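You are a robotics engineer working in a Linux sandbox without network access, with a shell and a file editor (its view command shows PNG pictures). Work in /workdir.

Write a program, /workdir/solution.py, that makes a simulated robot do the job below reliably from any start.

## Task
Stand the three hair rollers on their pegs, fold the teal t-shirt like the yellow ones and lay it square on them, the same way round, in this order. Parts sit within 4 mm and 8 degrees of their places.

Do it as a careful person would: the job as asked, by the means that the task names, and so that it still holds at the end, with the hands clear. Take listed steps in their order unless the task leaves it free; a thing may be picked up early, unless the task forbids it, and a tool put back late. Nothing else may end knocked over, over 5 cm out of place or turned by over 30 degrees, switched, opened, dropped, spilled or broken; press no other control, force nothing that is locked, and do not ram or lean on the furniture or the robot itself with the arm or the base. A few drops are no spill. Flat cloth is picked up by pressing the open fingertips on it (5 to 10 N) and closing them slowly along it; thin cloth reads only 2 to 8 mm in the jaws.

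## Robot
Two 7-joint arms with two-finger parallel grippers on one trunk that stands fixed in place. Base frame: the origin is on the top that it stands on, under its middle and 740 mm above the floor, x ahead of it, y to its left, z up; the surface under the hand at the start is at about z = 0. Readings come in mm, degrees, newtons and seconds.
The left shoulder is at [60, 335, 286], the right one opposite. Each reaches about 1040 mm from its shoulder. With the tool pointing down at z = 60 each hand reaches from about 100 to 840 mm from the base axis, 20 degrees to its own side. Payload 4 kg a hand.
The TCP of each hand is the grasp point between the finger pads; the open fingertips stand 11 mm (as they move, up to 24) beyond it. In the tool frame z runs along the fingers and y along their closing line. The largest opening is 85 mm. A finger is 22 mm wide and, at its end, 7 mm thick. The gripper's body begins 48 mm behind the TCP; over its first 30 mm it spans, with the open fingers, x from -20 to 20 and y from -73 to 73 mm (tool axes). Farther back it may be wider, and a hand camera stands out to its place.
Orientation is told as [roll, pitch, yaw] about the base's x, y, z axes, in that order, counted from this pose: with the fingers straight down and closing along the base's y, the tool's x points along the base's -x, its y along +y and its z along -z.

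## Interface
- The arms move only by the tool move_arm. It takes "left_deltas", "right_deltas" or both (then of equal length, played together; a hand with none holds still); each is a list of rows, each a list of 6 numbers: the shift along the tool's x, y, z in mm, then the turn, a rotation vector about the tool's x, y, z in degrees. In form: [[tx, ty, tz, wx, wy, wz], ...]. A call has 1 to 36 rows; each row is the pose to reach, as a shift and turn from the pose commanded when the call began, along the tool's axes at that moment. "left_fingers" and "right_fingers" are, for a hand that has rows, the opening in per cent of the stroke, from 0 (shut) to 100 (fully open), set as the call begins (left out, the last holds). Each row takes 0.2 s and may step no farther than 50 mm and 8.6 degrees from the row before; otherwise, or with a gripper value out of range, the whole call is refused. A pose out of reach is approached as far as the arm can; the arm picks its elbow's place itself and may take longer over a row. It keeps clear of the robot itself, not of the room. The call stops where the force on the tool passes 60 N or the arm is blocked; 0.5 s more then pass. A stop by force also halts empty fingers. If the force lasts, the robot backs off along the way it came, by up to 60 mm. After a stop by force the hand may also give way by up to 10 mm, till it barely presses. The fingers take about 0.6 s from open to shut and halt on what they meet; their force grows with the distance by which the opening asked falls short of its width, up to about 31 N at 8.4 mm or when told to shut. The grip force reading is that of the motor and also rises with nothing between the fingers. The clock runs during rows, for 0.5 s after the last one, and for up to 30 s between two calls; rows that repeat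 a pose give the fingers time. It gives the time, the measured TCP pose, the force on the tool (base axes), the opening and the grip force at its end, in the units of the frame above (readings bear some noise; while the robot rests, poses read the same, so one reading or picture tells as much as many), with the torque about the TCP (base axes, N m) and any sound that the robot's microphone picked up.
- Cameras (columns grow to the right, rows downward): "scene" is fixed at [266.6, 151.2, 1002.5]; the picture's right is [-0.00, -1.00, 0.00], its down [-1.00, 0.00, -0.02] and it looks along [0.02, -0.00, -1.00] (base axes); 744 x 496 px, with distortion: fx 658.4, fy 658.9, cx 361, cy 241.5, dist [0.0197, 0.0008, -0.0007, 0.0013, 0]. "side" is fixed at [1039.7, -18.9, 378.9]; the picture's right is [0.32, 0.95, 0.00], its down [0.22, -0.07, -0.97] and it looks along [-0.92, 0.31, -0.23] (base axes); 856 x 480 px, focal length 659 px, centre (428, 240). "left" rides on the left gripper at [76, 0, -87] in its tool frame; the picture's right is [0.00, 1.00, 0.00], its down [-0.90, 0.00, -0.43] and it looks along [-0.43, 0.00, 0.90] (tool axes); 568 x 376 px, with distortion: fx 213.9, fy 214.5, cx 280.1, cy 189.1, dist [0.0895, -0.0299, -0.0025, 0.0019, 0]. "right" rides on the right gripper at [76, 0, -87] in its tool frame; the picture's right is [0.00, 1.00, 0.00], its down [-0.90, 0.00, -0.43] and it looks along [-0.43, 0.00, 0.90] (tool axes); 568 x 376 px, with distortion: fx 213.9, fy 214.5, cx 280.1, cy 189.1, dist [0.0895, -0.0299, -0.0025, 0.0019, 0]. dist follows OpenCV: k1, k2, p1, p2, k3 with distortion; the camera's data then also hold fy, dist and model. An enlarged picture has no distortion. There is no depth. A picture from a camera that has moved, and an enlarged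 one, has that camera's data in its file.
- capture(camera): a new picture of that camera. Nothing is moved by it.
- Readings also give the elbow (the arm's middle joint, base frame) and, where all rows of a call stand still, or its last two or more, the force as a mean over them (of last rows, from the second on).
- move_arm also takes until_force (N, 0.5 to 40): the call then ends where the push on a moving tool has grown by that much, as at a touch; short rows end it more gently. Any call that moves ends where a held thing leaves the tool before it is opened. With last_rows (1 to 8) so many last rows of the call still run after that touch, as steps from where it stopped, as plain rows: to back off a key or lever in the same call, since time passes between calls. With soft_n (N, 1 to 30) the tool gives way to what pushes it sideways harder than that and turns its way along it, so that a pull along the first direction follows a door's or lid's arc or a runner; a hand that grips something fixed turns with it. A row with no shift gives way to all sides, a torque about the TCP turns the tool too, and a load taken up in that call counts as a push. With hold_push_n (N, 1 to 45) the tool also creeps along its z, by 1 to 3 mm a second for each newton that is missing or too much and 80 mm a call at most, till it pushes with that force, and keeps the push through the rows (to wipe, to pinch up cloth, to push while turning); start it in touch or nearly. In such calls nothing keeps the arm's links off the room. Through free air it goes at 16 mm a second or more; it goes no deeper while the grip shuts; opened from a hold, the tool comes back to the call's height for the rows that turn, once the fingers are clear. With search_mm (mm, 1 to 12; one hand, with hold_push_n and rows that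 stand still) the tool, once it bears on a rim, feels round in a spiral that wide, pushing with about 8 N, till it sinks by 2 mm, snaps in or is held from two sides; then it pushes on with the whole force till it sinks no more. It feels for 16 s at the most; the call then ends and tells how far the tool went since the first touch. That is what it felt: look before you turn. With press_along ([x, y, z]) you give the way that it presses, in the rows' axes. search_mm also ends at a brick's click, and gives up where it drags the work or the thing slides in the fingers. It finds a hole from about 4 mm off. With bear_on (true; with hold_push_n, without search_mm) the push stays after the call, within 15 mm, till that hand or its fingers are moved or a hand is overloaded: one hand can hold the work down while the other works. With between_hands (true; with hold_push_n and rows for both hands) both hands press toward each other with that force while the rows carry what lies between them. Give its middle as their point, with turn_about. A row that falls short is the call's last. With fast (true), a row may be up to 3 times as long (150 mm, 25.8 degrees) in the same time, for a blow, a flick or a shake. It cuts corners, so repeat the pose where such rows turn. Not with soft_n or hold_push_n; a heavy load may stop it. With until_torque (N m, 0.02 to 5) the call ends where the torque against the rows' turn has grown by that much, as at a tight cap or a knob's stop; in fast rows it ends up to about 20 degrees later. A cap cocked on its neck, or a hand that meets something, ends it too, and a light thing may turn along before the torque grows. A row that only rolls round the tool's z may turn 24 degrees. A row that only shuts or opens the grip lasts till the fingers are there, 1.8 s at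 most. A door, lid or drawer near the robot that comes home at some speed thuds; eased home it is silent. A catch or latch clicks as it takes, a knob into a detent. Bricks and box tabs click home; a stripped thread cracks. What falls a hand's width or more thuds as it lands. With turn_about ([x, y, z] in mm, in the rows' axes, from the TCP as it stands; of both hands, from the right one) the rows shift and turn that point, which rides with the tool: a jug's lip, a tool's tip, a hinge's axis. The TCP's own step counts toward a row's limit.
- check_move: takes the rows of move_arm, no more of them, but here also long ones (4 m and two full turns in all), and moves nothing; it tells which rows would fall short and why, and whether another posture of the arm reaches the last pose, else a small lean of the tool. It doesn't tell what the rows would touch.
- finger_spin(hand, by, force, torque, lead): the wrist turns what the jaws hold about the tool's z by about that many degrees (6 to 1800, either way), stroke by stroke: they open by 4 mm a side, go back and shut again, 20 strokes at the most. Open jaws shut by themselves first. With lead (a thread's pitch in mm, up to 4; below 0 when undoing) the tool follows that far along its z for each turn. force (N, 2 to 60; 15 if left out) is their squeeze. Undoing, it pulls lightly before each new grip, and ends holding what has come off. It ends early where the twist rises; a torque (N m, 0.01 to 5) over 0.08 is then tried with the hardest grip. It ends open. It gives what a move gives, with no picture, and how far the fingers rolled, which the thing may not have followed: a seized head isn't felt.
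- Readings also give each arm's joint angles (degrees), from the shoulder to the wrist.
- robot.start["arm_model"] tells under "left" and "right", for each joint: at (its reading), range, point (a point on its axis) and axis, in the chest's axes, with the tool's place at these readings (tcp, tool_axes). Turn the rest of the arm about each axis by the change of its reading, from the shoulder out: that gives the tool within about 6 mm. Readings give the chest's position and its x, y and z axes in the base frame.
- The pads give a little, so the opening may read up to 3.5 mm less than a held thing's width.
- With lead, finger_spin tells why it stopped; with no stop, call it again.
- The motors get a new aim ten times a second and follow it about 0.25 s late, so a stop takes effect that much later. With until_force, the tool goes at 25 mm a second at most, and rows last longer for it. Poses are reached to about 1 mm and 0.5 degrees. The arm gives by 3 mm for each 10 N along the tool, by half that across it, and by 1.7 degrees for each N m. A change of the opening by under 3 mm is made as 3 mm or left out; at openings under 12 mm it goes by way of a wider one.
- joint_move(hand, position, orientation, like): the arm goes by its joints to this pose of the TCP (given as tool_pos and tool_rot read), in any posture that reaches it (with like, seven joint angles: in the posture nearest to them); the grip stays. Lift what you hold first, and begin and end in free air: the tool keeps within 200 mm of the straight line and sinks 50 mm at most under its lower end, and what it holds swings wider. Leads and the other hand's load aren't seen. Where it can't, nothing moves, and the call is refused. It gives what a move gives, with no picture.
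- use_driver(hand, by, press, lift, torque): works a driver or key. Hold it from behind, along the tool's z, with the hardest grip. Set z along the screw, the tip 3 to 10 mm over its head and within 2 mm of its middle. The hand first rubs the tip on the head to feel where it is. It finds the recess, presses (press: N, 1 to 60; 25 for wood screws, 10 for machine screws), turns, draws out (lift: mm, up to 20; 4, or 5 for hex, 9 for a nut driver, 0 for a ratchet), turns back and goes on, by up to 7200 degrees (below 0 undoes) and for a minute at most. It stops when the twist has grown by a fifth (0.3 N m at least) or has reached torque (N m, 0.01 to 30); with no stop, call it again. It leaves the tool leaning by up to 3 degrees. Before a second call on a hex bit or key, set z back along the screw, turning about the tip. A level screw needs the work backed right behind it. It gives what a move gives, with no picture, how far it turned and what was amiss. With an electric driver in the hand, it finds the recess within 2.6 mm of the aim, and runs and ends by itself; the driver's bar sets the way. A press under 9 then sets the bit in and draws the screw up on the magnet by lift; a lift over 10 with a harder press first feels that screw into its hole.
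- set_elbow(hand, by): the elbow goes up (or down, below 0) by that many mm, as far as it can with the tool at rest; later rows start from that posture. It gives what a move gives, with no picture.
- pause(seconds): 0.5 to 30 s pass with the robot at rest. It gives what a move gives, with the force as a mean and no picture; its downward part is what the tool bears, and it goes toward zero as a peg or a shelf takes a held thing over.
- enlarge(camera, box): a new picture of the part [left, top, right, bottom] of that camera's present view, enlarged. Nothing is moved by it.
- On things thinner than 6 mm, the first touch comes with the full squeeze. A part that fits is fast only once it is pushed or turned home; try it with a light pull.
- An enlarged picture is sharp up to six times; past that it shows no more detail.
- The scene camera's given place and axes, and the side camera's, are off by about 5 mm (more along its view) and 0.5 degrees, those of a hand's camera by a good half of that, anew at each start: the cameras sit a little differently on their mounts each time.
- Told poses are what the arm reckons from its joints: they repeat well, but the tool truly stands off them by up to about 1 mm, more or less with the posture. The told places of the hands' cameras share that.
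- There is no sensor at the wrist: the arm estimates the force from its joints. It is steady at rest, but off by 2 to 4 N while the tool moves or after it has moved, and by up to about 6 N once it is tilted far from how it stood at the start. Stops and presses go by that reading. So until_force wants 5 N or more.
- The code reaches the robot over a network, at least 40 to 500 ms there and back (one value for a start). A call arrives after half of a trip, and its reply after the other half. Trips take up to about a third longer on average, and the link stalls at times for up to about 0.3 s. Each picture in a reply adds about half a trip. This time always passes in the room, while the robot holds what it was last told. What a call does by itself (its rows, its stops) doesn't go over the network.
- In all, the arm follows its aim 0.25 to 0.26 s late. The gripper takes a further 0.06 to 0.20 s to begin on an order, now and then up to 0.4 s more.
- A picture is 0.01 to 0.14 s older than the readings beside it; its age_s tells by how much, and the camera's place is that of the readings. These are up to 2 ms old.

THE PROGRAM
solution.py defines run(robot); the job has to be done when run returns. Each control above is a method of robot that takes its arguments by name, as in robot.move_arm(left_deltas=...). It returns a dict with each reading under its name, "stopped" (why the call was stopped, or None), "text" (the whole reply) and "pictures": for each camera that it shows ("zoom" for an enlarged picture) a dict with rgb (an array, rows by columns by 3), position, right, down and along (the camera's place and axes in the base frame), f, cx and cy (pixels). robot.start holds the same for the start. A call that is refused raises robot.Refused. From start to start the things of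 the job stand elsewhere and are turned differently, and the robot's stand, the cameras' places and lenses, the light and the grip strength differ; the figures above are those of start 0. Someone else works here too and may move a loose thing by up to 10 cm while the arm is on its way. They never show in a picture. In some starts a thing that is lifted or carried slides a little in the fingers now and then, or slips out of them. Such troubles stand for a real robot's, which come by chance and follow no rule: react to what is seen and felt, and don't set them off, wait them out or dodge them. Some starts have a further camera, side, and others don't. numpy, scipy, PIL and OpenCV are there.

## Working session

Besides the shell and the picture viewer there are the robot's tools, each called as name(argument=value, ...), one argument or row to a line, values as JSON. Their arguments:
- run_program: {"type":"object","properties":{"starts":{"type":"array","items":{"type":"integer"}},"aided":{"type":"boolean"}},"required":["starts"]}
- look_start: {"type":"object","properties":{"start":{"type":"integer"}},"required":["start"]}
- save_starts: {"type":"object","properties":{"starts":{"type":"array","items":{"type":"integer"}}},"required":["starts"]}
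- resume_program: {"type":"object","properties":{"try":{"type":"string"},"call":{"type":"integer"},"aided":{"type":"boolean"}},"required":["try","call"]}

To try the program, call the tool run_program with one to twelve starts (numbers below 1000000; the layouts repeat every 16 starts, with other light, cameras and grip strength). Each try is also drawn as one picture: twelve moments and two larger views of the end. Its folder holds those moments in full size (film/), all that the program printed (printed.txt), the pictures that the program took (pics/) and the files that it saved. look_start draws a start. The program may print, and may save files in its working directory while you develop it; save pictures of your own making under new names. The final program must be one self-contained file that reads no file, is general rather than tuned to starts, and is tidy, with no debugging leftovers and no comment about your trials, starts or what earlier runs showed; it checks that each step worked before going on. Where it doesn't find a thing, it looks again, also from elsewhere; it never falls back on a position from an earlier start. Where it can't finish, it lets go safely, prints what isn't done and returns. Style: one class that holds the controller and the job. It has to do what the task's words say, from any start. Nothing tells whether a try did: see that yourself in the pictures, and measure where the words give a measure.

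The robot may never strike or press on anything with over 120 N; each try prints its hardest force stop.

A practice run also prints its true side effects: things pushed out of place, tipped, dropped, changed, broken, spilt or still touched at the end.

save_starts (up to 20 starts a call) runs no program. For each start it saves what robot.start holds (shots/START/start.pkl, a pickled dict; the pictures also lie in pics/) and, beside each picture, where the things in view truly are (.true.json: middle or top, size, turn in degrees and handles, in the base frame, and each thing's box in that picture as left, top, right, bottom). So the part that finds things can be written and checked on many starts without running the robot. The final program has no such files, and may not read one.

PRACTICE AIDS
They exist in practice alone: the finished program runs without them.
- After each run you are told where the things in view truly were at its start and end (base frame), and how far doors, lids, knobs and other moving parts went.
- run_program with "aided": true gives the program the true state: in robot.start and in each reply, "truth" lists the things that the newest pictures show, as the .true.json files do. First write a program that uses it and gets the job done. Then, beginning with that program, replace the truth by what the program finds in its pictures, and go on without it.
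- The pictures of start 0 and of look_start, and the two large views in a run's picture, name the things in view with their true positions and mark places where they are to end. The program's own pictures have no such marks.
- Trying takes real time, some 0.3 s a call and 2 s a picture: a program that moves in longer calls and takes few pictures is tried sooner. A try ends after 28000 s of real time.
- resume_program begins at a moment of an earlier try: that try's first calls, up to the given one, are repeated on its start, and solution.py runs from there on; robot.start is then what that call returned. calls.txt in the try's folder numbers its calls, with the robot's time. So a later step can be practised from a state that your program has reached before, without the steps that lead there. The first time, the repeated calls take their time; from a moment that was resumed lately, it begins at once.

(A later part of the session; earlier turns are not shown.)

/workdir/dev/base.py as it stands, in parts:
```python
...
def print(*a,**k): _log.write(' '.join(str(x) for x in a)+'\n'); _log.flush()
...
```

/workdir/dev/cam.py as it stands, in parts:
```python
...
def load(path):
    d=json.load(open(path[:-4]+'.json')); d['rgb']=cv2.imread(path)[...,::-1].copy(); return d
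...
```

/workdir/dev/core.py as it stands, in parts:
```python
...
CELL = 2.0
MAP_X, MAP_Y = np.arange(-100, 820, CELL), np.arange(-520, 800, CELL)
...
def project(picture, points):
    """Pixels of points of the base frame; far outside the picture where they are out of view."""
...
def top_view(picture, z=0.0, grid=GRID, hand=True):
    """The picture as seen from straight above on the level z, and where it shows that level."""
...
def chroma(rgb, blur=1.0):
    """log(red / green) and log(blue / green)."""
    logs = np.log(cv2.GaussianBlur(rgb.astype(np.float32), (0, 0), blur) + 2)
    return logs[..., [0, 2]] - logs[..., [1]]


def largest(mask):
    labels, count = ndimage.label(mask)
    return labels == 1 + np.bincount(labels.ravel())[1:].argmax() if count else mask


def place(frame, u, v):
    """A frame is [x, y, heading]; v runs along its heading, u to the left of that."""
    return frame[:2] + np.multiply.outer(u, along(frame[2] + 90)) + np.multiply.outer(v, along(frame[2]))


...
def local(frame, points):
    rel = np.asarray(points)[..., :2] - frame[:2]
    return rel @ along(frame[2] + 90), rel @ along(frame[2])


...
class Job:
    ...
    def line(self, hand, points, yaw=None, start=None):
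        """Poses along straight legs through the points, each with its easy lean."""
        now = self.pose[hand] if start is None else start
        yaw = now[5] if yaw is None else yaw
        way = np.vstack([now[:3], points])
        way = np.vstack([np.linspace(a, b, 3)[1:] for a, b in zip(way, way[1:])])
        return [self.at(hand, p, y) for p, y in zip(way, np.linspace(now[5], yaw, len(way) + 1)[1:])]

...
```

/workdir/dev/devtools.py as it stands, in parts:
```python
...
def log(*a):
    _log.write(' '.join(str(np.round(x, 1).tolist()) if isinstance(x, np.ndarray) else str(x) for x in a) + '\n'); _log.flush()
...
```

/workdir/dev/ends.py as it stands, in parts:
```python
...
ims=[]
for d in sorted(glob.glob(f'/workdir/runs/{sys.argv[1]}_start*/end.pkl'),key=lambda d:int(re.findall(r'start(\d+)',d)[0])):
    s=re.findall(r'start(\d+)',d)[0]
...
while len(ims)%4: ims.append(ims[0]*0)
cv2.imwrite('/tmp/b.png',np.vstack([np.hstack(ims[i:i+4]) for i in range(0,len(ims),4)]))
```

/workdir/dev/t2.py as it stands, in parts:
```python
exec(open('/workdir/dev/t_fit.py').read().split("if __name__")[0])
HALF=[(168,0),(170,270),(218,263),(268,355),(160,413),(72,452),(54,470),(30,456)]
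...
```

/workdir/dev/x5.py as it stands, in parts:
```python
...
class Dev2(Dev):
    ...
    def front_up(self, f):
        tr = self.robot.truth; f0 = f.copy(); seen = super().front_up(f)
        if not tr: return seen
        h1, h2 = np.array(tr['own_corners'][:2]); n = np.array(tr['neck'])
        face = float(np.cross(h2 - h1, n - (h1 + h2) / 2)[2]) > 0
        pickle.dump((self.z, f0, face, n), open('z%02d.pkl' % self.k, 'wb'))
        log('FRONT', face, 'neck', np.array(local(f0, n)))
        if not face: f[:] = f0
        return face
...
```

View /tmp/a.png

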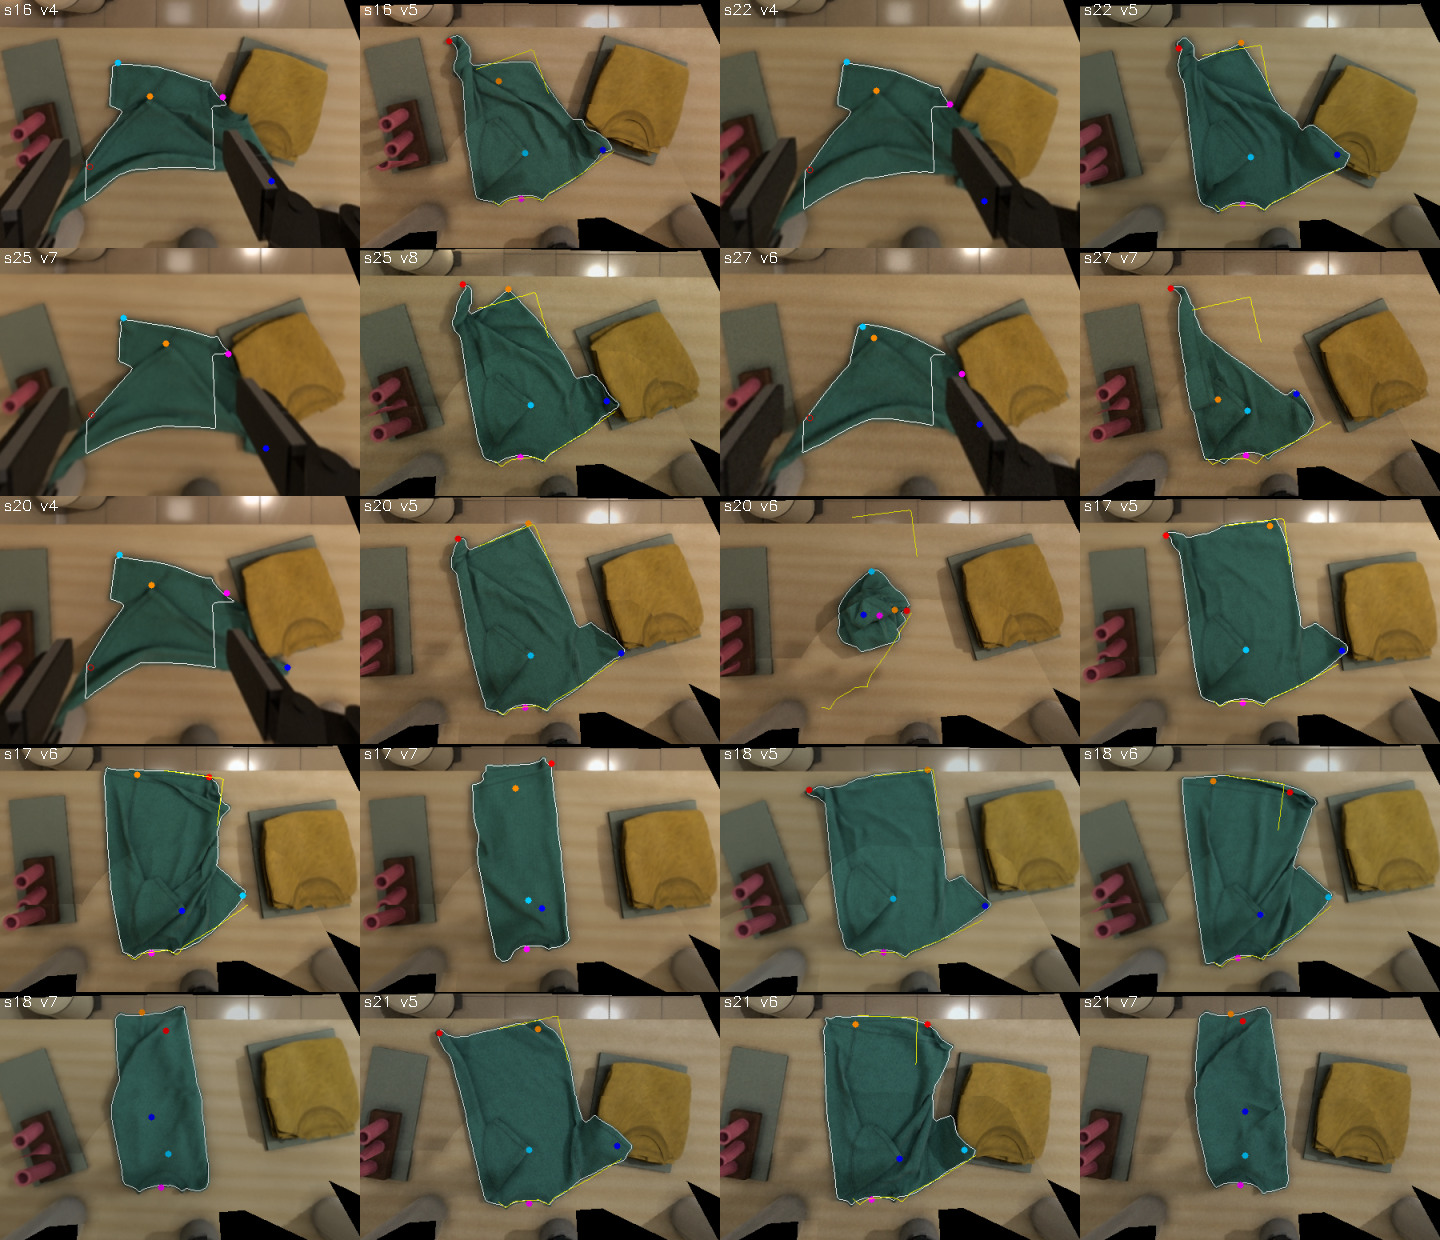

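```bash
cd /workdir; for s in 16 17 18 19 20 21 22 23 25 27 29 31; do echo $s $(ls runs/022_start$s/pics/*side*.png 2>/dev/null | xargs -n1 basename 2>/dev/null); done; ls runs/022_start17 runs/022_start17/film
```

```text
16 000_side.png 115_side.png
17 000_side.png 113_side.png 129_side.png 154_side.png 160_side.png 164_side.png 168_side.png
18 000_side.png 111_side.png 127_side.png 151_side.png 158_side.png 162_side.png 166_side.png
19 000_side.png 152_side.png 176_side.png 183_side.png 186_side.png 190_side.png
20 000_side.png 111_side.png
21 000_side.png 114_side.png 131_side.png 155_side.png 162_side.png 165_side.png 170_side.png
22 000_side.png 117_side.png
23 000_side.png 141_side.png 157_side.png 181_side.png 187_side.png 191_side.png 195_side.png
25 000_side.png 145_side.png
27 000_side.png 133_side.png
29 000_side.png 139_side.png 166_side.png 190_side.png 196_side.png 200_side.png 204_side.png
31 000_side.png 138_side.png 154_side.png 177_side.png 184_side.png 187_side.png 192_side.png
runs/022_start17:
calls.txt
end.pkl
film
film.png
log.txt
pics
printed.txt
solution.py
v01.pkl
v01.png
v02.pkl
v02.png
v03.pkl
v03.png
v04.pkl
v04.png
v05.pkl
v05.png
v06.pkl
v06.png
v07.pkl
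v07.png
v08.pkl
v08.png
v09.pkl
v09.png
z05.pkl
z06.pkl

runs/022_start17/film:
00_0s.png
01_14s.png
02_51s.png
03_69s.png
04_87s.png
05_105s.png
06_122s.png
07_145s.png
08_162s.png
09_195s.png
10_232s.png
11_273s.png
```

```bash
cd /workdir; cat > dev/sides.py <<'E'
import sys,glob,cv2,numpy as np
# sides.py RUN s:i,i,.. s:i ...  (i = index of side picture, from 1)
ims=[]
for a in sys.argv[2:]:
    s,idx=a.split(':'); fs=sorted(glob.glob(f'/workdir/runs/{sys.argv[1]}_start{s}/pics/*side*.png'))
    for i in idx.split(','):
        if abs(int(i))>=len(fs): continue
        im=cv2.imread(fs[int(i)])[40:480,0:560].astype(np.float32)
        im=cv2.resize(np.clip(im*170/np.percentile(im[...,1],85),0,255).astype(np.uint8),(380,298),interpolation=cv2.INTER_AREA)
        cv2.putText(im,f's{s} {fs[int(i)].split("/")[-1][:3]}',(3,14),0,0.5,(0,0,255),1); ims.append(im)
while len(ims)%4: ims.append(ims[0]*0)
cv2.imwrite('/tmp/a.png',np.vstack([np.hstack(ims[i:i+4]) for i in range(0,len(ims),4)]))
E
python3 dev/sides.py 022 16:1 22:1 25:1 20:1 17:1,2 18:1,2 21:1,2 23:1,2
```

```text
(no output)
```

View /tmp/a.png

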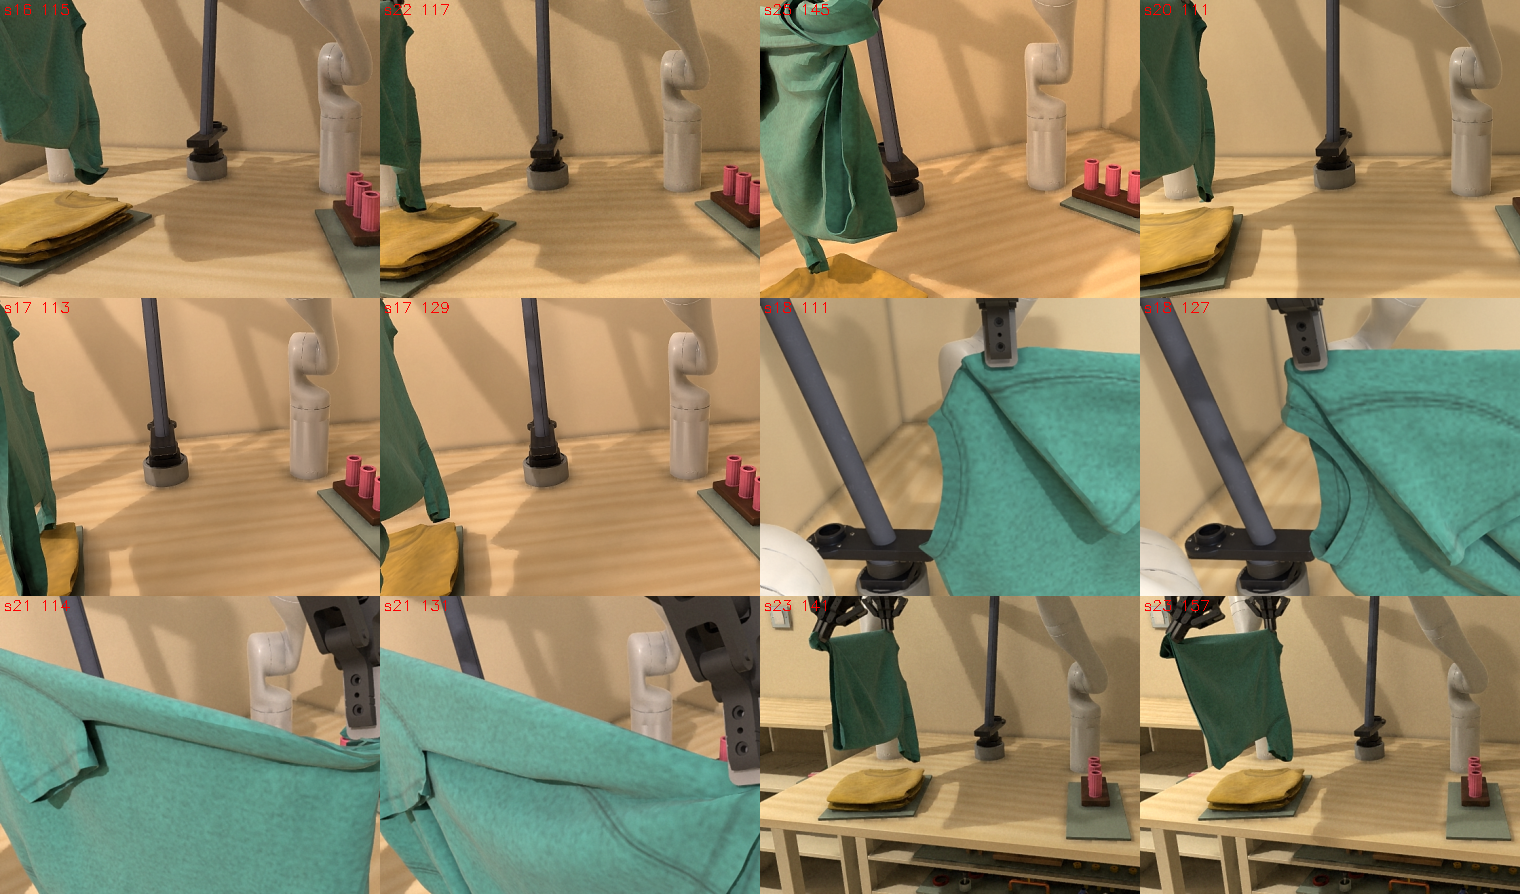

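```bash
cd /workdir; python3 - <<'E'
import glob,cv2,numpy as np,json,sys
sys.path.insert(0,'dev')
from core import *
ims=[]
for s,c in ((17,(339,-240)),(19,(342,-257)),(23,(379,-172)),(29,(326,-250)),(31,(337,-259)),(21,(333,-192))):
  for i in (-3,-2,-1):
    f=sorted(glob.glob(f'runs/022_start{s}/pics/*side*.png'))[i]
    j=json.load(open(f.replace('.png','.json'))) if glob.glob(f.replace('.png','.json')) else json.load(open(f'runs/022_start{s}/pics/000_side.json'))
    im=cv2.imread(f).astype(np.float32)
    try:
        p=project({k:np.array(v) if isinstance(v,list) else v for k,v in j.items()},[[*c,90]])[0]
    except Exception as e: print(e,j); raise
    w=400; x=int(np.clip(p[0]-w/2,0,im.shape[1]-w)); y=int(np.clip(p[1]-110,0,im.shape[0]-200))
    if i==-3: continue
    im=cv2.resize(np.clip(im[y:y+200,x:x+w]*170/np.percentile(im[...,1],85),0,255).astype(np.uint8),(500,250),interpolation=cv2.INTER_CUBIC)
    cv2.putText(im,f's{s}',(3,14),0,0.5,(0,0,255),1); ims.append(im)
ims=ims[0:6:2]+ims[1:6:2]+ims[6::2]+ims[7::2]
cv2.imwrite('/tmp/a.png',np.vstack([np.hstack(ims[i:i+3]) for i in range(0,len(ims),3)]))
E
```

```text
(no output)
```

View /tmp/a.png

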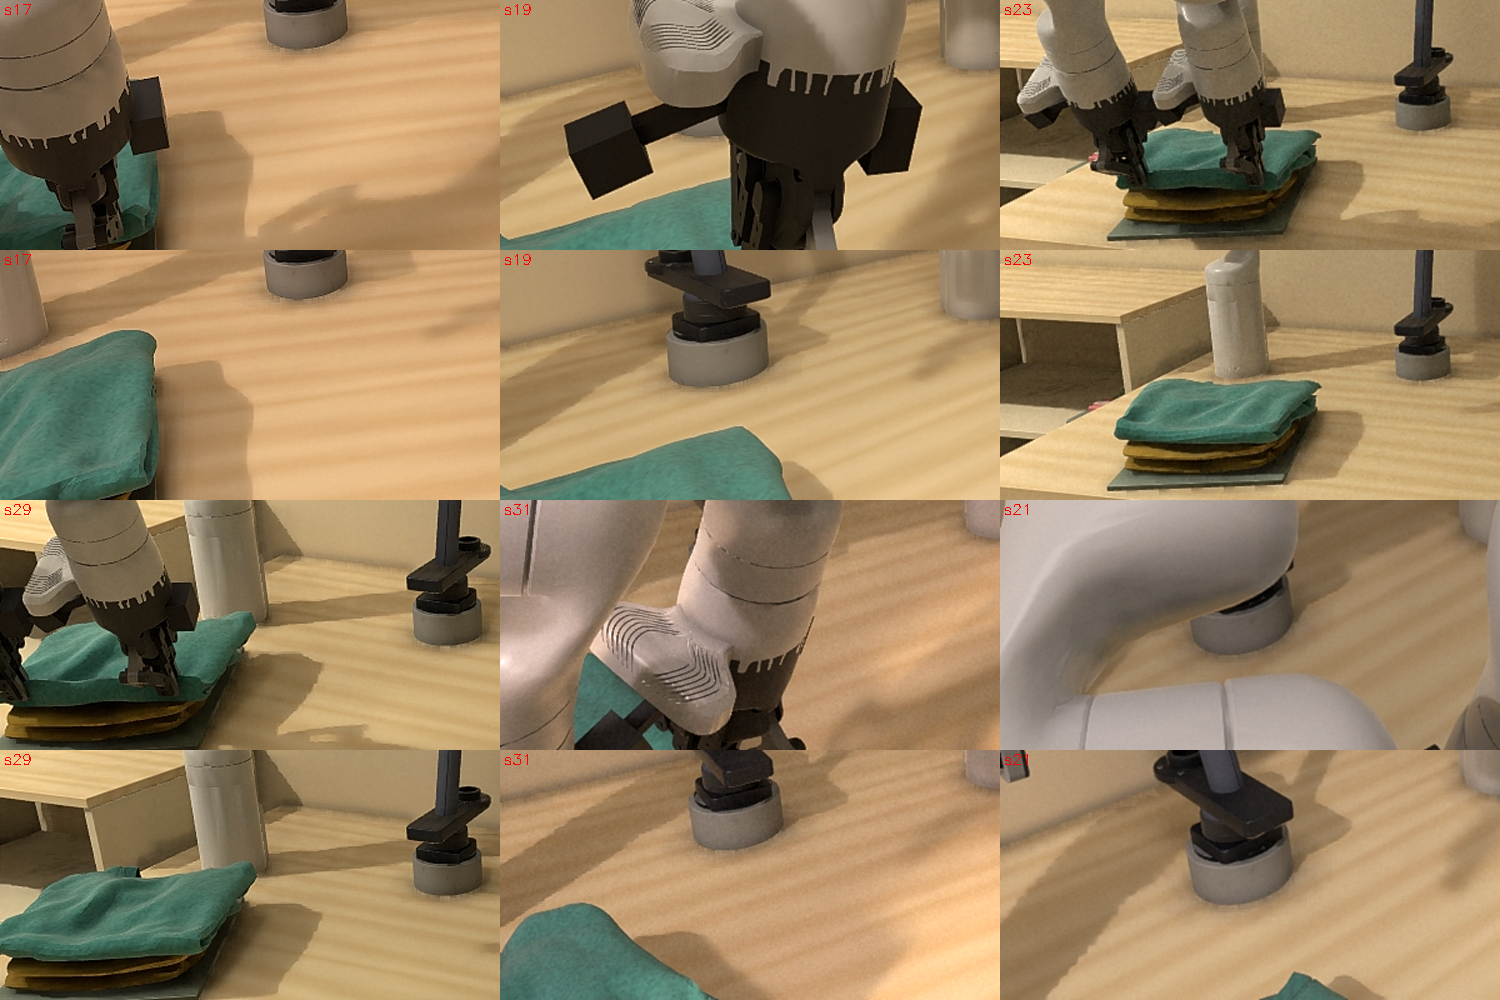

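```bash
cd /workdir; python3 - <<'E'
import json
for s in (1,2,3):
    t=json.load(open(f'shots/{s}/pics/000_scene.true.json'))
    for x in (t if isinstance(t,list) else t.get('things',t)):
        if 'yellow' in str(x) or 'board' in str(x) : print(s,x)
E
grep -h "^pile" runs/022_start{17,18,19,21,23,29,31}/log.txt; cat runs/022_start17/printed.txt | head -30
```

```text
1 {'name': 'roller board', 'centre': [328.0, 398.0, 4.0], 'size': [140.0, 320.0, 8.0], 'yaw': 95.0, 'tilt': 0, 'foot_top_z': [0.0, 8.0], 'box': [382, 251, 518, 459]}
1 {'name': 'folded yellow t-shirt', 'centre': [334.0, -246.0, 39.0], 'size': [215.0, 244.0, 21.0], 'yaw': 99.0, 'tilt': 0, 'foot_top_z': [29.0, 49.0], 'box': [46, 159, 191, 265]}
1 {'name': 'folded yellow t-shirt', 'centre': [322.0, -259.0, 18.0], 'size': [215.0, 244.0, 21.0], 'yaw': 97.0, 'tilt': 0, 'foot_top_z': [6.0, 30.0], 'box': [188, 159, 195, 170]}
2 {'name': 'roller board', 'centre': [305.0, 398.0, 4.0], 'size': [140.0, 320.0, 8.0], 'yaw': 110.0, 'tilt': 0, 'foot_top_z': [0.0, 8.0], 'box': [437, 222, 559, 443]}
2 {'name': 'folded yellow t-shirt', 'centre': [380.0, -248.0, 39.0], 'size': [215.0, 244.0, 21.0], 'yaw': 102.0, 'tilt': 0, 'foot_top_z': [29.0, 49.0], 'box': [-8, 194, 131, 352]}
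2 {'name': 'folded yellow t-shirt', 'centre': [370.0, -261.0, 18.0], 'size': [215.0, 244.0, 21.0], 'yaw': 100.0, 'tilt': 0, 'foot_top_z': [6.0, 30.0], 'box': [23, 193, 42, 196]}
2 {'name': 'linen board', 'centre': [376.0, -252.0, 4.0], 'size': [220.0, 270.0, 8.0], 'yaw': 101.0, 'tilt': 0, 'foot_top_z': [0.0, 8.0], 'box': [-13, 183, 142, 364]}
3 {'name': 'roller board', 'centre': [369.0, 427.0, 4.0], 'size': [140.0, 320.0, 8.0], 'yaw': 93.0, 'tilt': 0, 'foot_top_z': [0.0, 8.0], 'box': [431, 233, 559, 465]}
3 {'name': 'folded yellow t-shirt', 'centre': [337.0, -259.0, 39.0], 'size': [215.0, 244.0, 21.0], 'yaw': 79.0, 'tilt': 0, 'foot_top_z': [29.0, 49.0], 'box': [-25, 220, 77, 399]}
pile [341.2, -241.6, 8.0] 198.75 218.78
pile [382.4, -245.3, 10.0] 197.21 217.83
pile [339.5, -258.4, -14.0] 198.16 220.59
pile [325.4, -182.3, -9.0] 203.13 223.48
pile [380.6, -168.9, 13.0] 196.44 217.98
pile [329.9, -261.0, 26.0] 199.49 218.14
pile [341.0, -265.6, 27.0] 199.06 218.53
```

```bash
cd /workdir; cat > dev/final.py <<'E'
import sys,glob,pickle,cv2,numpy as np,re,json
sys.path.insert(0,'/workdir/dev')
from core import *
def pile_of(s):
    best=None
    for f in glob.glob(f'/workdir/shots/{s%16}/pics/*.true.json'):
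        t=json.load(open(f))
        for x in (t if isinstance(t,list) else t.get('things',t)):
            if 'yellow' in x['name'] and x['centre'][2]>35: best=x
    return np.array([*best['centre'][:2],best['yaw']-90])
ims=[]
for d in sorted(glob.glob(f'/workdir/runs/{sys.argv[1]}_start*/end.pkl'),key=lambda d:int(re.findall(r'start(\d+)',d)[0])):
    s=re.findall(r'start(\d+)',d)[0]
    if len(sys.argv)>2 and s not in sys.argv[2].split(','): continue
    p=pickle.load(open(d,'rb')); fr=pile_of(int(s))
    if abs(fr[2])>90: fr[2]-=180
    st=np.arange(170,-170,-1.0)
    rgb,seen=top_view(p,68,place(fr,*np.meshgrid(st,st)),hand=False)
    c=chroma(rgb); m=ndimage.binary_fill_holes(largest((c[...,0]<-0.2)&seen))
    u=st[np.nonzero(m)[1]]; v=st[np.nonzero(m)[0]]
    print(s,'u',np.percentile(u,[0,2,98,100]).round(),'v',np.percentile(v,[0,2,98,100]).round(),'fill %.2f'%(m.sum()/np.ptp(u)/np.ptp(v)))
    im=rgb[...,::-1].astype(np.float32)
    im=np.ascontiguousarray(np.clip(im*135/np.percentile(im[...,1][m],80),0,255).astype(np.uint8))
    cv2.rectangle(im,(170-107,170-122),(170+107,170+122),(0,0,255),1); cv2.line(im,(170,300),(170,320),(0,0,255),1)
    cv2.putText(im,'s'+s,(3,14),0,0.5,(255,255,255),1); ims.append(im)
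while len(ims)%4: ims.append(ims[0]*0)
cv2.imwrite('/tmp/b.png',np.vstack([np.hstack(ims[i:i+4]) for i in range(0,len(ims),4)]))
E
python3 dev/final.py 022
```

```text
17 u [-121. -108.  109.  119.] v [-118. -103.  116.  124.] fill 0.87
18 u [-141. -125.  111.  120.] v [-125. -109.  112.  123.] fill 0.86
19 u [-127. -113.  116.  130.] v [-124. -109.  115.  126.] fill 0.85
21 u [-125. -111.  117.  126.] v [-129. -110.  110.  118.] fill 0.85
23 u [-109.  -98.  120.  131.] v [-124. -108.  115.  127.] fill 0.85
29 u [-103.  -94.  136.  150.] v [-119. -103.  116.  125.] fill 0.86
31 u [-114. -104.  121.  138.] v [-119. -105.  115.  124.] fill 0.85
```

View /tmp/b.png

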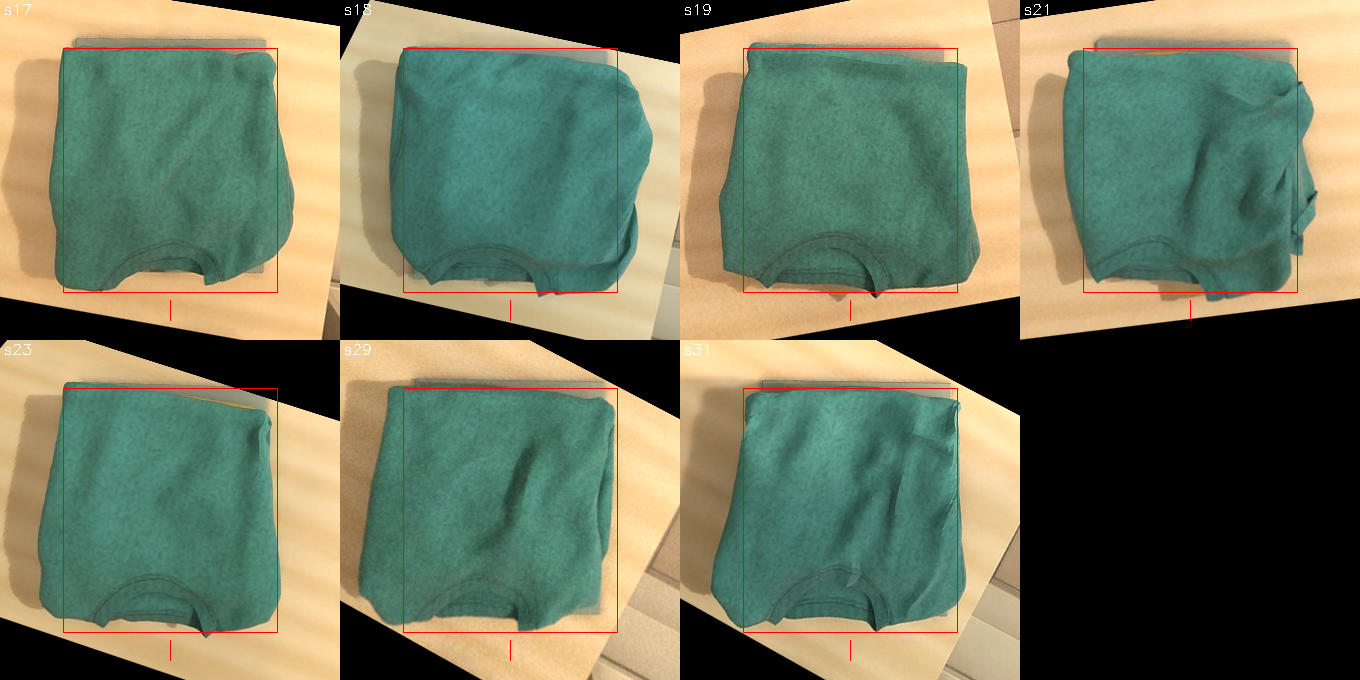

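```bash
cd /workdir; cat > dev/strips.py <<'E'
import sys,glob,pickle,cv2,numpy as np,re,json
sys.path.insert(0,'/workdir/dev')
from core import *
ims=[]
for d in sorted(glob.glob(f'/workdir/runs/{sys.argv[1]}_start*'),key=lambda d:int(re.findall(r'start(\d+)',d)[0])):
    s=re.findall(r'start(\d+)',d)[0]
    if len(sys.argv)>2 and s not in sys.argv[2].split(','): continue
    vs=[]; v=0
    for l in open(d+'/log.txt'):
        if l.startswith('view'): v=int(l.split()[1])
        if l.startswith('strip'): vs.append((v-1,eval(l[6:l.index(']')+1])))
    for v,fr in vs:
      for k in (v-1,v):
        p=pickle.load(open(d+f'/v{k:02d}.pkl','rb')); fr=np.array(fr)
        g=place(fr,*np.meshgrid(np.arange(140,-260 if k<v else -140,-1.0),np.arange(260,-260,-1.0)))
        mx,my=((g[...,1]-MAP_Y[0])/CELL).astype(np.float32),((g[...,0]-MAP_X[0])/CELL).astype(np.float32)
        im=cv2.remap(p['rgb'],mx,my,cv2.INTER_CUBIC)[...,::-1].astype(np.float32); m=cv2.remap(p['mask'].astype(np.uint8),mx,my,0)>0
        im=np.ascontiguousarray(np.clip(im*135/np.percentile(im[...,1][m],80),0,255).astype(np.uint8))
        for u in (-102,0,102): cv2.line(im,(140-u,0),(140-u,520),(0,0,255),1)
        if p['truth']:
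          for q,c in zip(p['truth']['own_corners']+[p['truth']['neck']],[(0, 0, 255), (0, 140, 255), (255, 0, 0), (255, 200, 0), (255, 0, 255)]):
            u,w=local(fr,q); cv2.circle(im,(int(140-u),int(260-w)),5,c,-1)
        if k==v: print(s,[int(m[r].sum()) for r in range(50,480,50)])
        cv2.putText(im,'s'+s,(3,14),0,0.5,(255,255,255),1); ims.append(cv2.resize(im,None,fx=.6,fy=.6,interpolation=cv2.INTER_AREA))
while len(ims)%8: ims.append(ims[-2]*0)
cv2.imwrite('/tmp/b.png',np.vstack([np.hstack(ims[i:i+8]) for i in range(0,len(ims),8)]))
E
python3 dev/strips.py 022
```

```text
17 [173, 203, 209, 201, 209, 206, 202, 198, 192]
18 [177, 183, 189, 193, 221, 228, 223, 217, 215]
19 [215, 219, 220, 215, 213, 217, 217, 214, 203]
21 [177, 189, 201, 209, 214, 221, 213, 206, 195]
23 [209, 215, 215, 215, 215, 211, 208, 205, 197]
29 [206, 214, 218, 220, 218, 214, 209, 205, 193]
31 [196, 198, 202, 208, 212, 212, 212, 204, 196]
```

View /tmp/b.png

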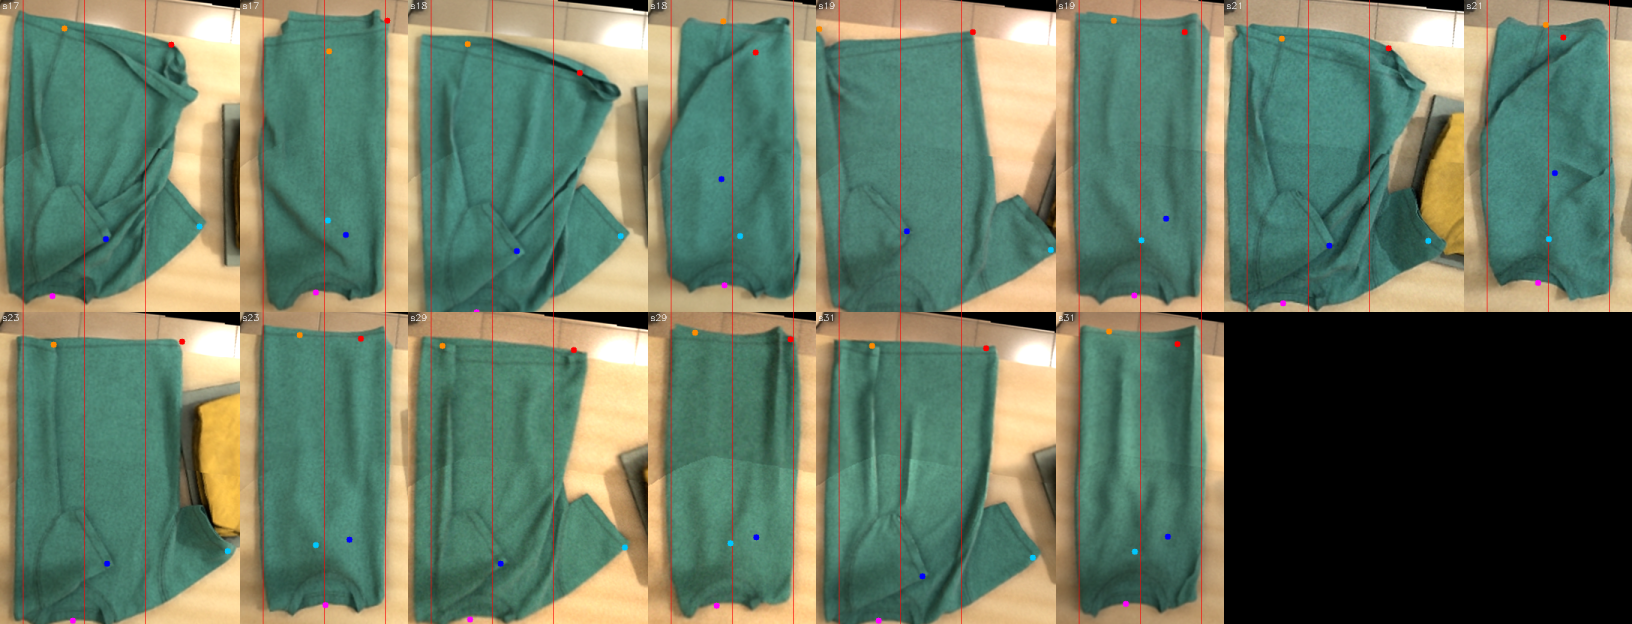

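```bash
cd /workdir; for s in 17 18 21 23 29 31 20 19; do echo "== $s"; awk '/^grips/{on=1; printf "\n%s ::",$0} /^ends|^strip|^LOST/{on=0} on&&/^#/{ w=""; for(i=1;i<=NF;i++) if($i~/^w[0-9]/) w=w $i; if(w!="") printf " %s",w } /^span/{if(on) printf " [%s]",$2}' runs/022_start$s/log.txt | cut -c1-330; echo; done; sed -n '/^grips/,/^ends/p' runs/022_start18/log.txt | head -16 | cut -c1-250
```

```text
== 17

grips [144.5, -4.9] [530.0, 52.7] :: w31.6w31.6 w31.6w31.6 w3.7w4.1 w3.1w4.1 w3.1w4.1 [446.03] w3.1w4.1 w2.4w3.7 w40.5w39.4 w85.3w85.3 w85.3
grips [139.8, 13.6] [522.2, 9.7] :: w31.6w32.3 w31.6w32.3 w2.7w3.7 w2.7w3.7 w2.4w3.7 [463.93] w2.4w3.7 w2.4w3.7 w2.4w3.7 w40.5w40.5 w85.3w85.3 w85.3

== 18

grips [130.1, -11.3] [527.5, 30.0] :: w31.6w32.0 w32.0w32.3 w2.4w2.4 w2.4w2.4 w2.4w2.4 [457.69] w2.4w2.4 w2.4w2.4 w40.5w40.5 w85.3w84.7 w85.3
grips [142.1, -6.7] [509.8, 57.3] :: w31.6w32.3 w31.6w32.3 w4.1w4.4 w4.1w4.1 w4.1w4.1 [438.93] w4.1w4.1 w4.1w4.1 w4.1w4.1 w40.1w40.1 w85.3w85.3 w85.3

== 21

grips [140.2, -15.6] [526.4, 66.2] :: w31.9w31.6 w32.8w31.9 w5.2w4.9 w2.3w4.9 w2.3w3.2 [451.46] w2.3w3.2 w2.3w3.2 w40.3w40.3 w85.3w85.3 w85.3
grips [144.7, -1.0] [530.1, 72.6] :: w32.5w32.5 w32.8w32.5 w3.5w4.3 w2.3w4.1 w2.3w4.1 [457.37] w2.3w4.1 w2.3w4.1 w2.3w3.5 w40.3w39.7 w85.3w85.3 w85.3

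== 23

grips [140.2, -12.0] [511.0, 97.9] :: w32.0w32.0 w32.0w32.0 w2.8w4.4 w2.8w3.2 w2.8w3.2 [438.73] w2.8w3.2 w2.8w3.2 w39.6w40.0 w84.8w85.2 w84.8
grips [130.5, -2.7] [530.0, 31.2] :: w32.4w31.6 w32.4w31.6 w2.8w4.0 w2.8w4.0 w2.8w4.0 [426.2] w2.8w4.0 w2.8w4.0 w2.8w4.0 w40.0w40.0 w84.8w84.8 w84.8

== 29

grips [140.3, -12.1] [513.5, 110.6] :: w31.9w31.9 w31.9w31.9 w2.0w4.1 w49.9w49.9
grips [136.0, -12.5] [512.3, 107.1] :: w31.9w32.8 w32.5w32.8 w2.9w4.1 w2.9w4.1 w2.9w3.5 [456.25] w2.9w3.5 w2.3w3.5 w40.3w39.7 w84.7w85.3 w84.7
grips [152.6, -11.8] [530.1, 28.3] :: w31.9w32.5 w32.5w32.5 w4.1w4.1 w4.1w4.1 w4.1w4.1 [431.74] w4.1w4.1 w4.1w3.5 w4.1w3.5 w40.0w39.7 w85.3w85.3 w85.3

== 31

grips [100.4, -8.1] [503.4, 48.1] :: w32.5w32.5 w32.8w32.5 w3.1w2.9 w3.1w2.9 w3.1w2.9 [433.59] w3.1w2.9 w3.1w2.9 w40.0w40.0 w85.3w85.3 w85.3
grips [143.9, -12.1] [530.1, 31.6] :: w32.0w32.0 w32.0w32.0 w2.3w3.1 w2.3w3.1 w2.3w3.1 [414.98] w2.3w3.1 w2.3w3.1 w2.3w3.1 w40.3w40.0 w85.3w85.3 w85.3

== 20

grips [136.6, -8.8] [507.3, 119.4] :: w31.7w32.0 w32.0w32.0 w5.2w4.0 w4.9w4.0 w4.0w0.0

== 19

grips [126.3, -15.7] [524.1, 65.4] :: w31.9w32.5 w31.9w32.5 w4.1w3.2 w4.1w3.2 w4.1w3.2 [443.5] w4.1w3.2 w4.1w3.2 w4.1w3.2 w40.0w40.0 w84.7w84.7 w84.7

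grips [130.1, -11.3] [527.5, 30.0]
#99 move n=5 t=170.9 dt=3.5 real=4 L 528,29,50 F-1,0,2 w31.6 E391,253 J14,54,-35,81,35,56,-64 R 129,-12,50 F-1,-1,1 w32.0 E156,-136 J65,31,-16,128,21,24,-93 
#100 move n=2 t=171.9 dt=1.0 real=8 L 529,28,27 F-0,1,8 w32.0 E398,247 J15,56,-34,81,36,53,-65 R 129,-11,25 F-1,-1,6 w32.3 E156,-110 J68,35,-13,129,23,19,-95 
#101 move n=3 t=173.1 dt=1.2 real=24 L 529,28,28 F-2,0,4 w2.4 E397,247 J15,56,-34,81,35,53,-65 R 129,-12,27 F-0,-0,1 w2.4 E155,-112 J68,35,-13,128,23,19,-94 
#102 move n=10 t=176.8 dt=3.7 real=85 L 584,36,430 F-3,0,4 w2.4 E302,270 J16,37,-40,39,27,96,-48 R 186,-12,430 F0,0,-2 w2.4 E97,-298 J48,7,-24,77,3,99,-64 
#103 move n=4 t=179.0 dt=2.2 real=34 L 612,40,430 F-5,-2,3 w2.4 E305,277 J14,37,-40,40,27,92,-46 R 157,-15,430 F3,-0,-0 w2.4 E91,-303 J50,6,-26,78,2,100,-69 stopped in row 4 (right hand): the force on the tool changed by as much as was asked; the com
span 457.69
#104 move n=7 t=181.0 dt=2.0 real=31 L 604,-173,439 F-3,1,2 w2.4 E297,193 J31,41,-36,38,31,71,-61 R 160,-226,440 F4,0,0 w2.4 E-82,-457 J40,-27,-2,101,-1,100,-35 
#105 capture side [[566, -227, 163], [610, -192, 358], [255, -246, 279], [264, -170, 74]] [154, -215, 328] 0.18
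#106 move n=21 t=186.2 dt=5.2 real=75 L 540,229,34 F-2,-1,4 w2.4 E373,383 J-8,49,-33,96,36,45,-49 R 93,175,35 F0,-2,0 w2.4 E156,-64 J71,43,-18,107,24,20,-98 
#107 move n=4 t=188.2 dt=2.0 real=26 L 540,230,126 F-0,-2,0 w40.5 E327,392 J-12,41,-39,92,30,56,-44 R 97,154,125 F0,0,1 w40.5 E159,-136 J65,32,-26,107,18,32,-93 
#108 move n=9 t=190.9 dt=2.7 real=3 L 411,129,399 F-1,1,2 w85.3 E183,349 J-5,18,-51,75,14,93,-44 R 370,-240,380 F-1,1,0 w84.7 E100,-319 J23,5,8,88,-1,93,-15 
#109 capture left [[499, -25, 21], [527, 166, 4], [193, 49, 18], [236, -121, 1]] [84, 105, 2] 0.71
#110 move n=5 t=192.7 dt=1.8 real=2 L 217,79,286 F-1,2,3 w85.3 E145,323 J10,12,-57,103,10,78,-70 
#111 capture left [[499, -25, 21], [527, 166, 4], [193, 49, 18], [236, -121, 1]] [84, 105, 2] 0.71
ends [534.3, 176.2, 190.0] [543.8, 155.5, 172.0] 3.91 6.24 414.54
```

```bash
cd /workdir; for s in 17 18 21 23 29 31 19; do awk '/^strip/{on=1; printf "%s ::",FILENAME} /^END/{on=0} on&&/^#/{ w=""; for(i=1;i<=NF;i++) if($i~/^w[0-9]/) w=w $i; if(w!="") printf " %s",w }' runs/022_start$s/log.txt | cut -c1-330; echo; done; sed -n '/^strip/,/^END/p' runs/022_start23/log.txt | head -12 | cut -c1-200; echo; sed -n '/^ROLLERS/,/^LOST/p' runs/022_start19/log.txt | tail -6 | cut -c1-420; echo;  grep -B5 '^LOST' runs/022_start20/log.txt | cut -c1-330
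```

```text
runs/022_start17/log.txt :: w50.3w50.0 w50.7w50.0 w6.8w5.1 w6.5w4.4 w6.5w4.4 w6.5w4.4 w44.5w44.5 w44.5w85.3

runs/022_start18/log.txt :: w50.3w50.0 w50.3w50.7 w6.1w6.8 w5.1w6.5 w5.1w6.1 w4.8w6.5 w43.9w44.5 w43.9w84.7

runs/022_start21/log.txt :: w49.9w49.9 w50.5w50.5 w8.1w7.2 w7.5w6.4 w7.5w6.1 w7.2w6.1 w44.4w44.1 w44.4w84.7

runs/022_start23/log.txt :: w49.6w50.0 w50.0w50.4 w6.8w6.4 w6.8w4.8 w6.8w4.8 w6.8w4.8 w44.8w44.0 w44.8w84.8

runs/022_start29/log.txt :: w50.5w49.9 w50.8w50.5 w8.4w6.1 w6.7w5.2 w6.7w5.2 w6.7w5.2 w44.1w44.1 w44.1w85.3

runs/022_start31/log.txt :: w50.4w50.4 w50.4w50.4 w6.8w6.0 w6.5w6.0 w6.5w5.2 w6.5w5.2 w44.5w43.9 w44.5w84.8

runs/022_start19/log.txt :: w49.9w49.9 w50.5w49.9 w6.7w6.7 w6.7w6.4 w6.4w5.2 w6.7w5.5 w43.5w44.4 w43.5w85.3

strip [341.7, 104.9, 6.0] 210.48 457.15 -231.07
#153 move n=5 t=265.5 dt=3.3 real=4 L 347,186,49 F0,-0,0 w49.6 E365,427 J-16,50,-65,128,67,49,-10 R 355,31,49 F1,1,2 w50.0 E139,-34 J76,46,42,102,-41,48,-99 
#154 move n=2 t=266.4 dt=0.9 real=6 L 348,186,25 F-0,-1,7 w50.0 E380,416 J-14,53,-60,129,72,47,-14 R 356,31,25 F0,0,8 w50.4 E148,-24 J75,48,39,103,-43,45,-97 
#155 move n=3 t=267.9 dt=1.5 real=29 L 348,185,28 F-1,-1,8 w6.8 E378,415 J-14,52,-61,129,71,47,-14 R 356,32,29 F2,1,8 w6.4 E149,-27 J75,48,39,103,-43,45,-97 
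#156 move n=10 t=271.2 dt=3.3 real=71 L 346,185,319 F-0,-0,1 w6.8 E244,461 J-32,33,-95,97,30,91,18 R 358,29,319 F2,2,1 w4.8 E94,-134 J82,28,54,78,-23,86,-114 
#157 capture side [[358, -9, 76], [352, 184, 92], [378, 121, 129], [354, 98, 141]] [314, 92, 72] 0.13
#158 move n=11 t=274.0 dt=2.8 real=54 L 233,-122,317 F-1,-2,0 w6.8 E272,190 J36,38,-67,72,35,90,-19 R 264,-274,318 F2,1,1 w4.8 E91,-266 J72,9,66,105,-4,96,-80 
#159 move n=15 t=277.6 dt=3.6 real=62 L 469,-67,87 F-3,-3,-0 w6.8 E450,237 J15,73,-64,53,37,88,18 R 496,-219,84 F1,2,4 w4.8 E354,-124 J36,58,46,76,-31,87,-65 
#160 capture side [[299, -309, 47], [302, -86, 59], [333, -173, 59], [330, -188, 62]] [258, -198, 43] 0.3
#161 move n=4 t=279.4 dt=1.8 real=19 L 506,-58,170 F-3,-1,-2 w44.8 E437,218 J18,70,-65,37,36,102,23 R 534,-211,167 F2,1,3 w44.0 E359,-147 J33,56,47,60,-29,102,-69 
#162 move n=8 t=282.1 dt=2.7 real=4 L 400,301,380 F-0,-2,1 w44.8 E104,353 J-20,7,-28,86,3,90,-9 R 368,-220,378 F1,1,1 w84.8 E95,-297 J52,6,37,88,-4,92,-14 
#163 capture right [[298, -308, 45], [301, -86, 58], [333, -173, 59], [329, -188, 61]] [258, -199, 41] 0.31

#57 move n=6 t=85.6 dt=3.6 real=4 L 450,488,400 F-0,-0,-1 w85.3 E160,367 J-17,15,7,72,-2,93,24 
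#58 move n=7 t=88.2 dt=2.6 real=10 R 327,20,49 F-2,-1,-2 w36.5 E209,-116 J56,38,6,107,-6,36,77 
#59 move n=2 t=89.2 dt=1.0 real=17 R 328,20,26 F-1,-0,5 w36.8 E221,-105 J56,41,5,108,-7,32,77 
#60 move n=3 t=90.5 dt=1.3 real=30 R 328,20,28 F-2,-1,2 w6.4 E219,-107 J56,41,5,108,-6,32,77 
#61 move n=12 t=93.4 dt=2.9 real=101 L 450,488,400 F-0,0,-0 w85.3 E160,367 J-17,15,7,72,-2,93,24 R 379,164,521 F-3,-2,-0 w0.0 E141,-167 J66,25,20,40,-12,92,19 stopped in row 10 (right hand): the held thing left the tool; the commanded pose is now the measured one
LOST the shirt slipped out

#98 move n=5 t=166.7 dt=2.6 real=3 L 512,121,49 F-0,1,1 w31.7 E374,312 J4,49,-34,94,35,48,-73 R 132,-10,51 F-1,1,-0 w32.0 E164,-137 J63,32,-18,127,22,25,-80 
#99 move n=2 t=167.6 dt=0.9 real=8 L 513,120,26 F-2,2,9 w32.0 E383,305 J6,51,-32,95,36,45,-74 R 132,-10,26 F-2,-0,3 w32.0 E163,-112 J66,35,-14,128,25,20,-82 
#100 move n=3 t=169.3 dt=1.7 real=32 L 513,121,27 F-0,1,5 w5.2 E382,306 J5,50,-32,95,36,45,-74 R 132,-10,28 F0,1,-0 w4.0 E164,-115 J66,35,-15,128,24,20,-82 
#101 move n=10 t=171.8 dt=2.5 real=84 L 581,37,430 F-0,0,0 w4.9 E305,273 J15,37,-44,39,30,97,-49 R 189,-12,431 F-0,2,-2 w4.0 E97,-299 J47,7,-24,77,2,98,-64 
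#102 move n=4 t=174.1 dt=2.3 real=66 L 612,41,430 F-0,2,-0 w4.0 E310,278 J13,38,-43,39,30,93,-47 R 159,-15,431 F-1,1,-0 w0.0 E92,-302 J50,6,-26,78,2,100,-68 stopped in row 3 (left hand): the force on the tool changed by as much as was asked; the commanded pose now li
LOST the shirt slipped out
--
#165 move n=9 t=310.4 dt=3.2 real=42 R 402,25,47 F0,-1,-0 w32.4 E382,-229 J19,54,-48,94,48,55,56 
#166 move n=2 t=312.0 dt=1.6 real=16 R 403,26,25 F0,1,10 w32.4 E388,-221 J20,56,-46,95,50,52,55 
#167 move n=3 t=313.1 dt=1.1 real=15 R 402,26,26 F-0,-0,5 w4.9 E387,-222 J20,56,-46,95,50,52,55 
#168 move n=16 t=317.6 dt=4.5 real=57 L 550,35,429 F-1,1,2 w2.3 E307,270 J15,38,-47,39,31,102,-51 R 222,-8,427 F1,-0,-1 w4.0 E117,-299 J34,9,-36,76,6,97,-62 
#169 move n=6 t=320.8 dt=3.2 real=59 L 605,41,430 F-2,1,1 w2.3 E313,279 J13,38,-46,39,32,95,-48 R 168,-15,427 F1,0,-1 w0.0 E104,-303 J39,8,-38,78,5,99,-69 stopped in row 5 (left hand): the force on the tool changed by as much as was asked; the commanded pose now li
LOST the shirt slipped out
```

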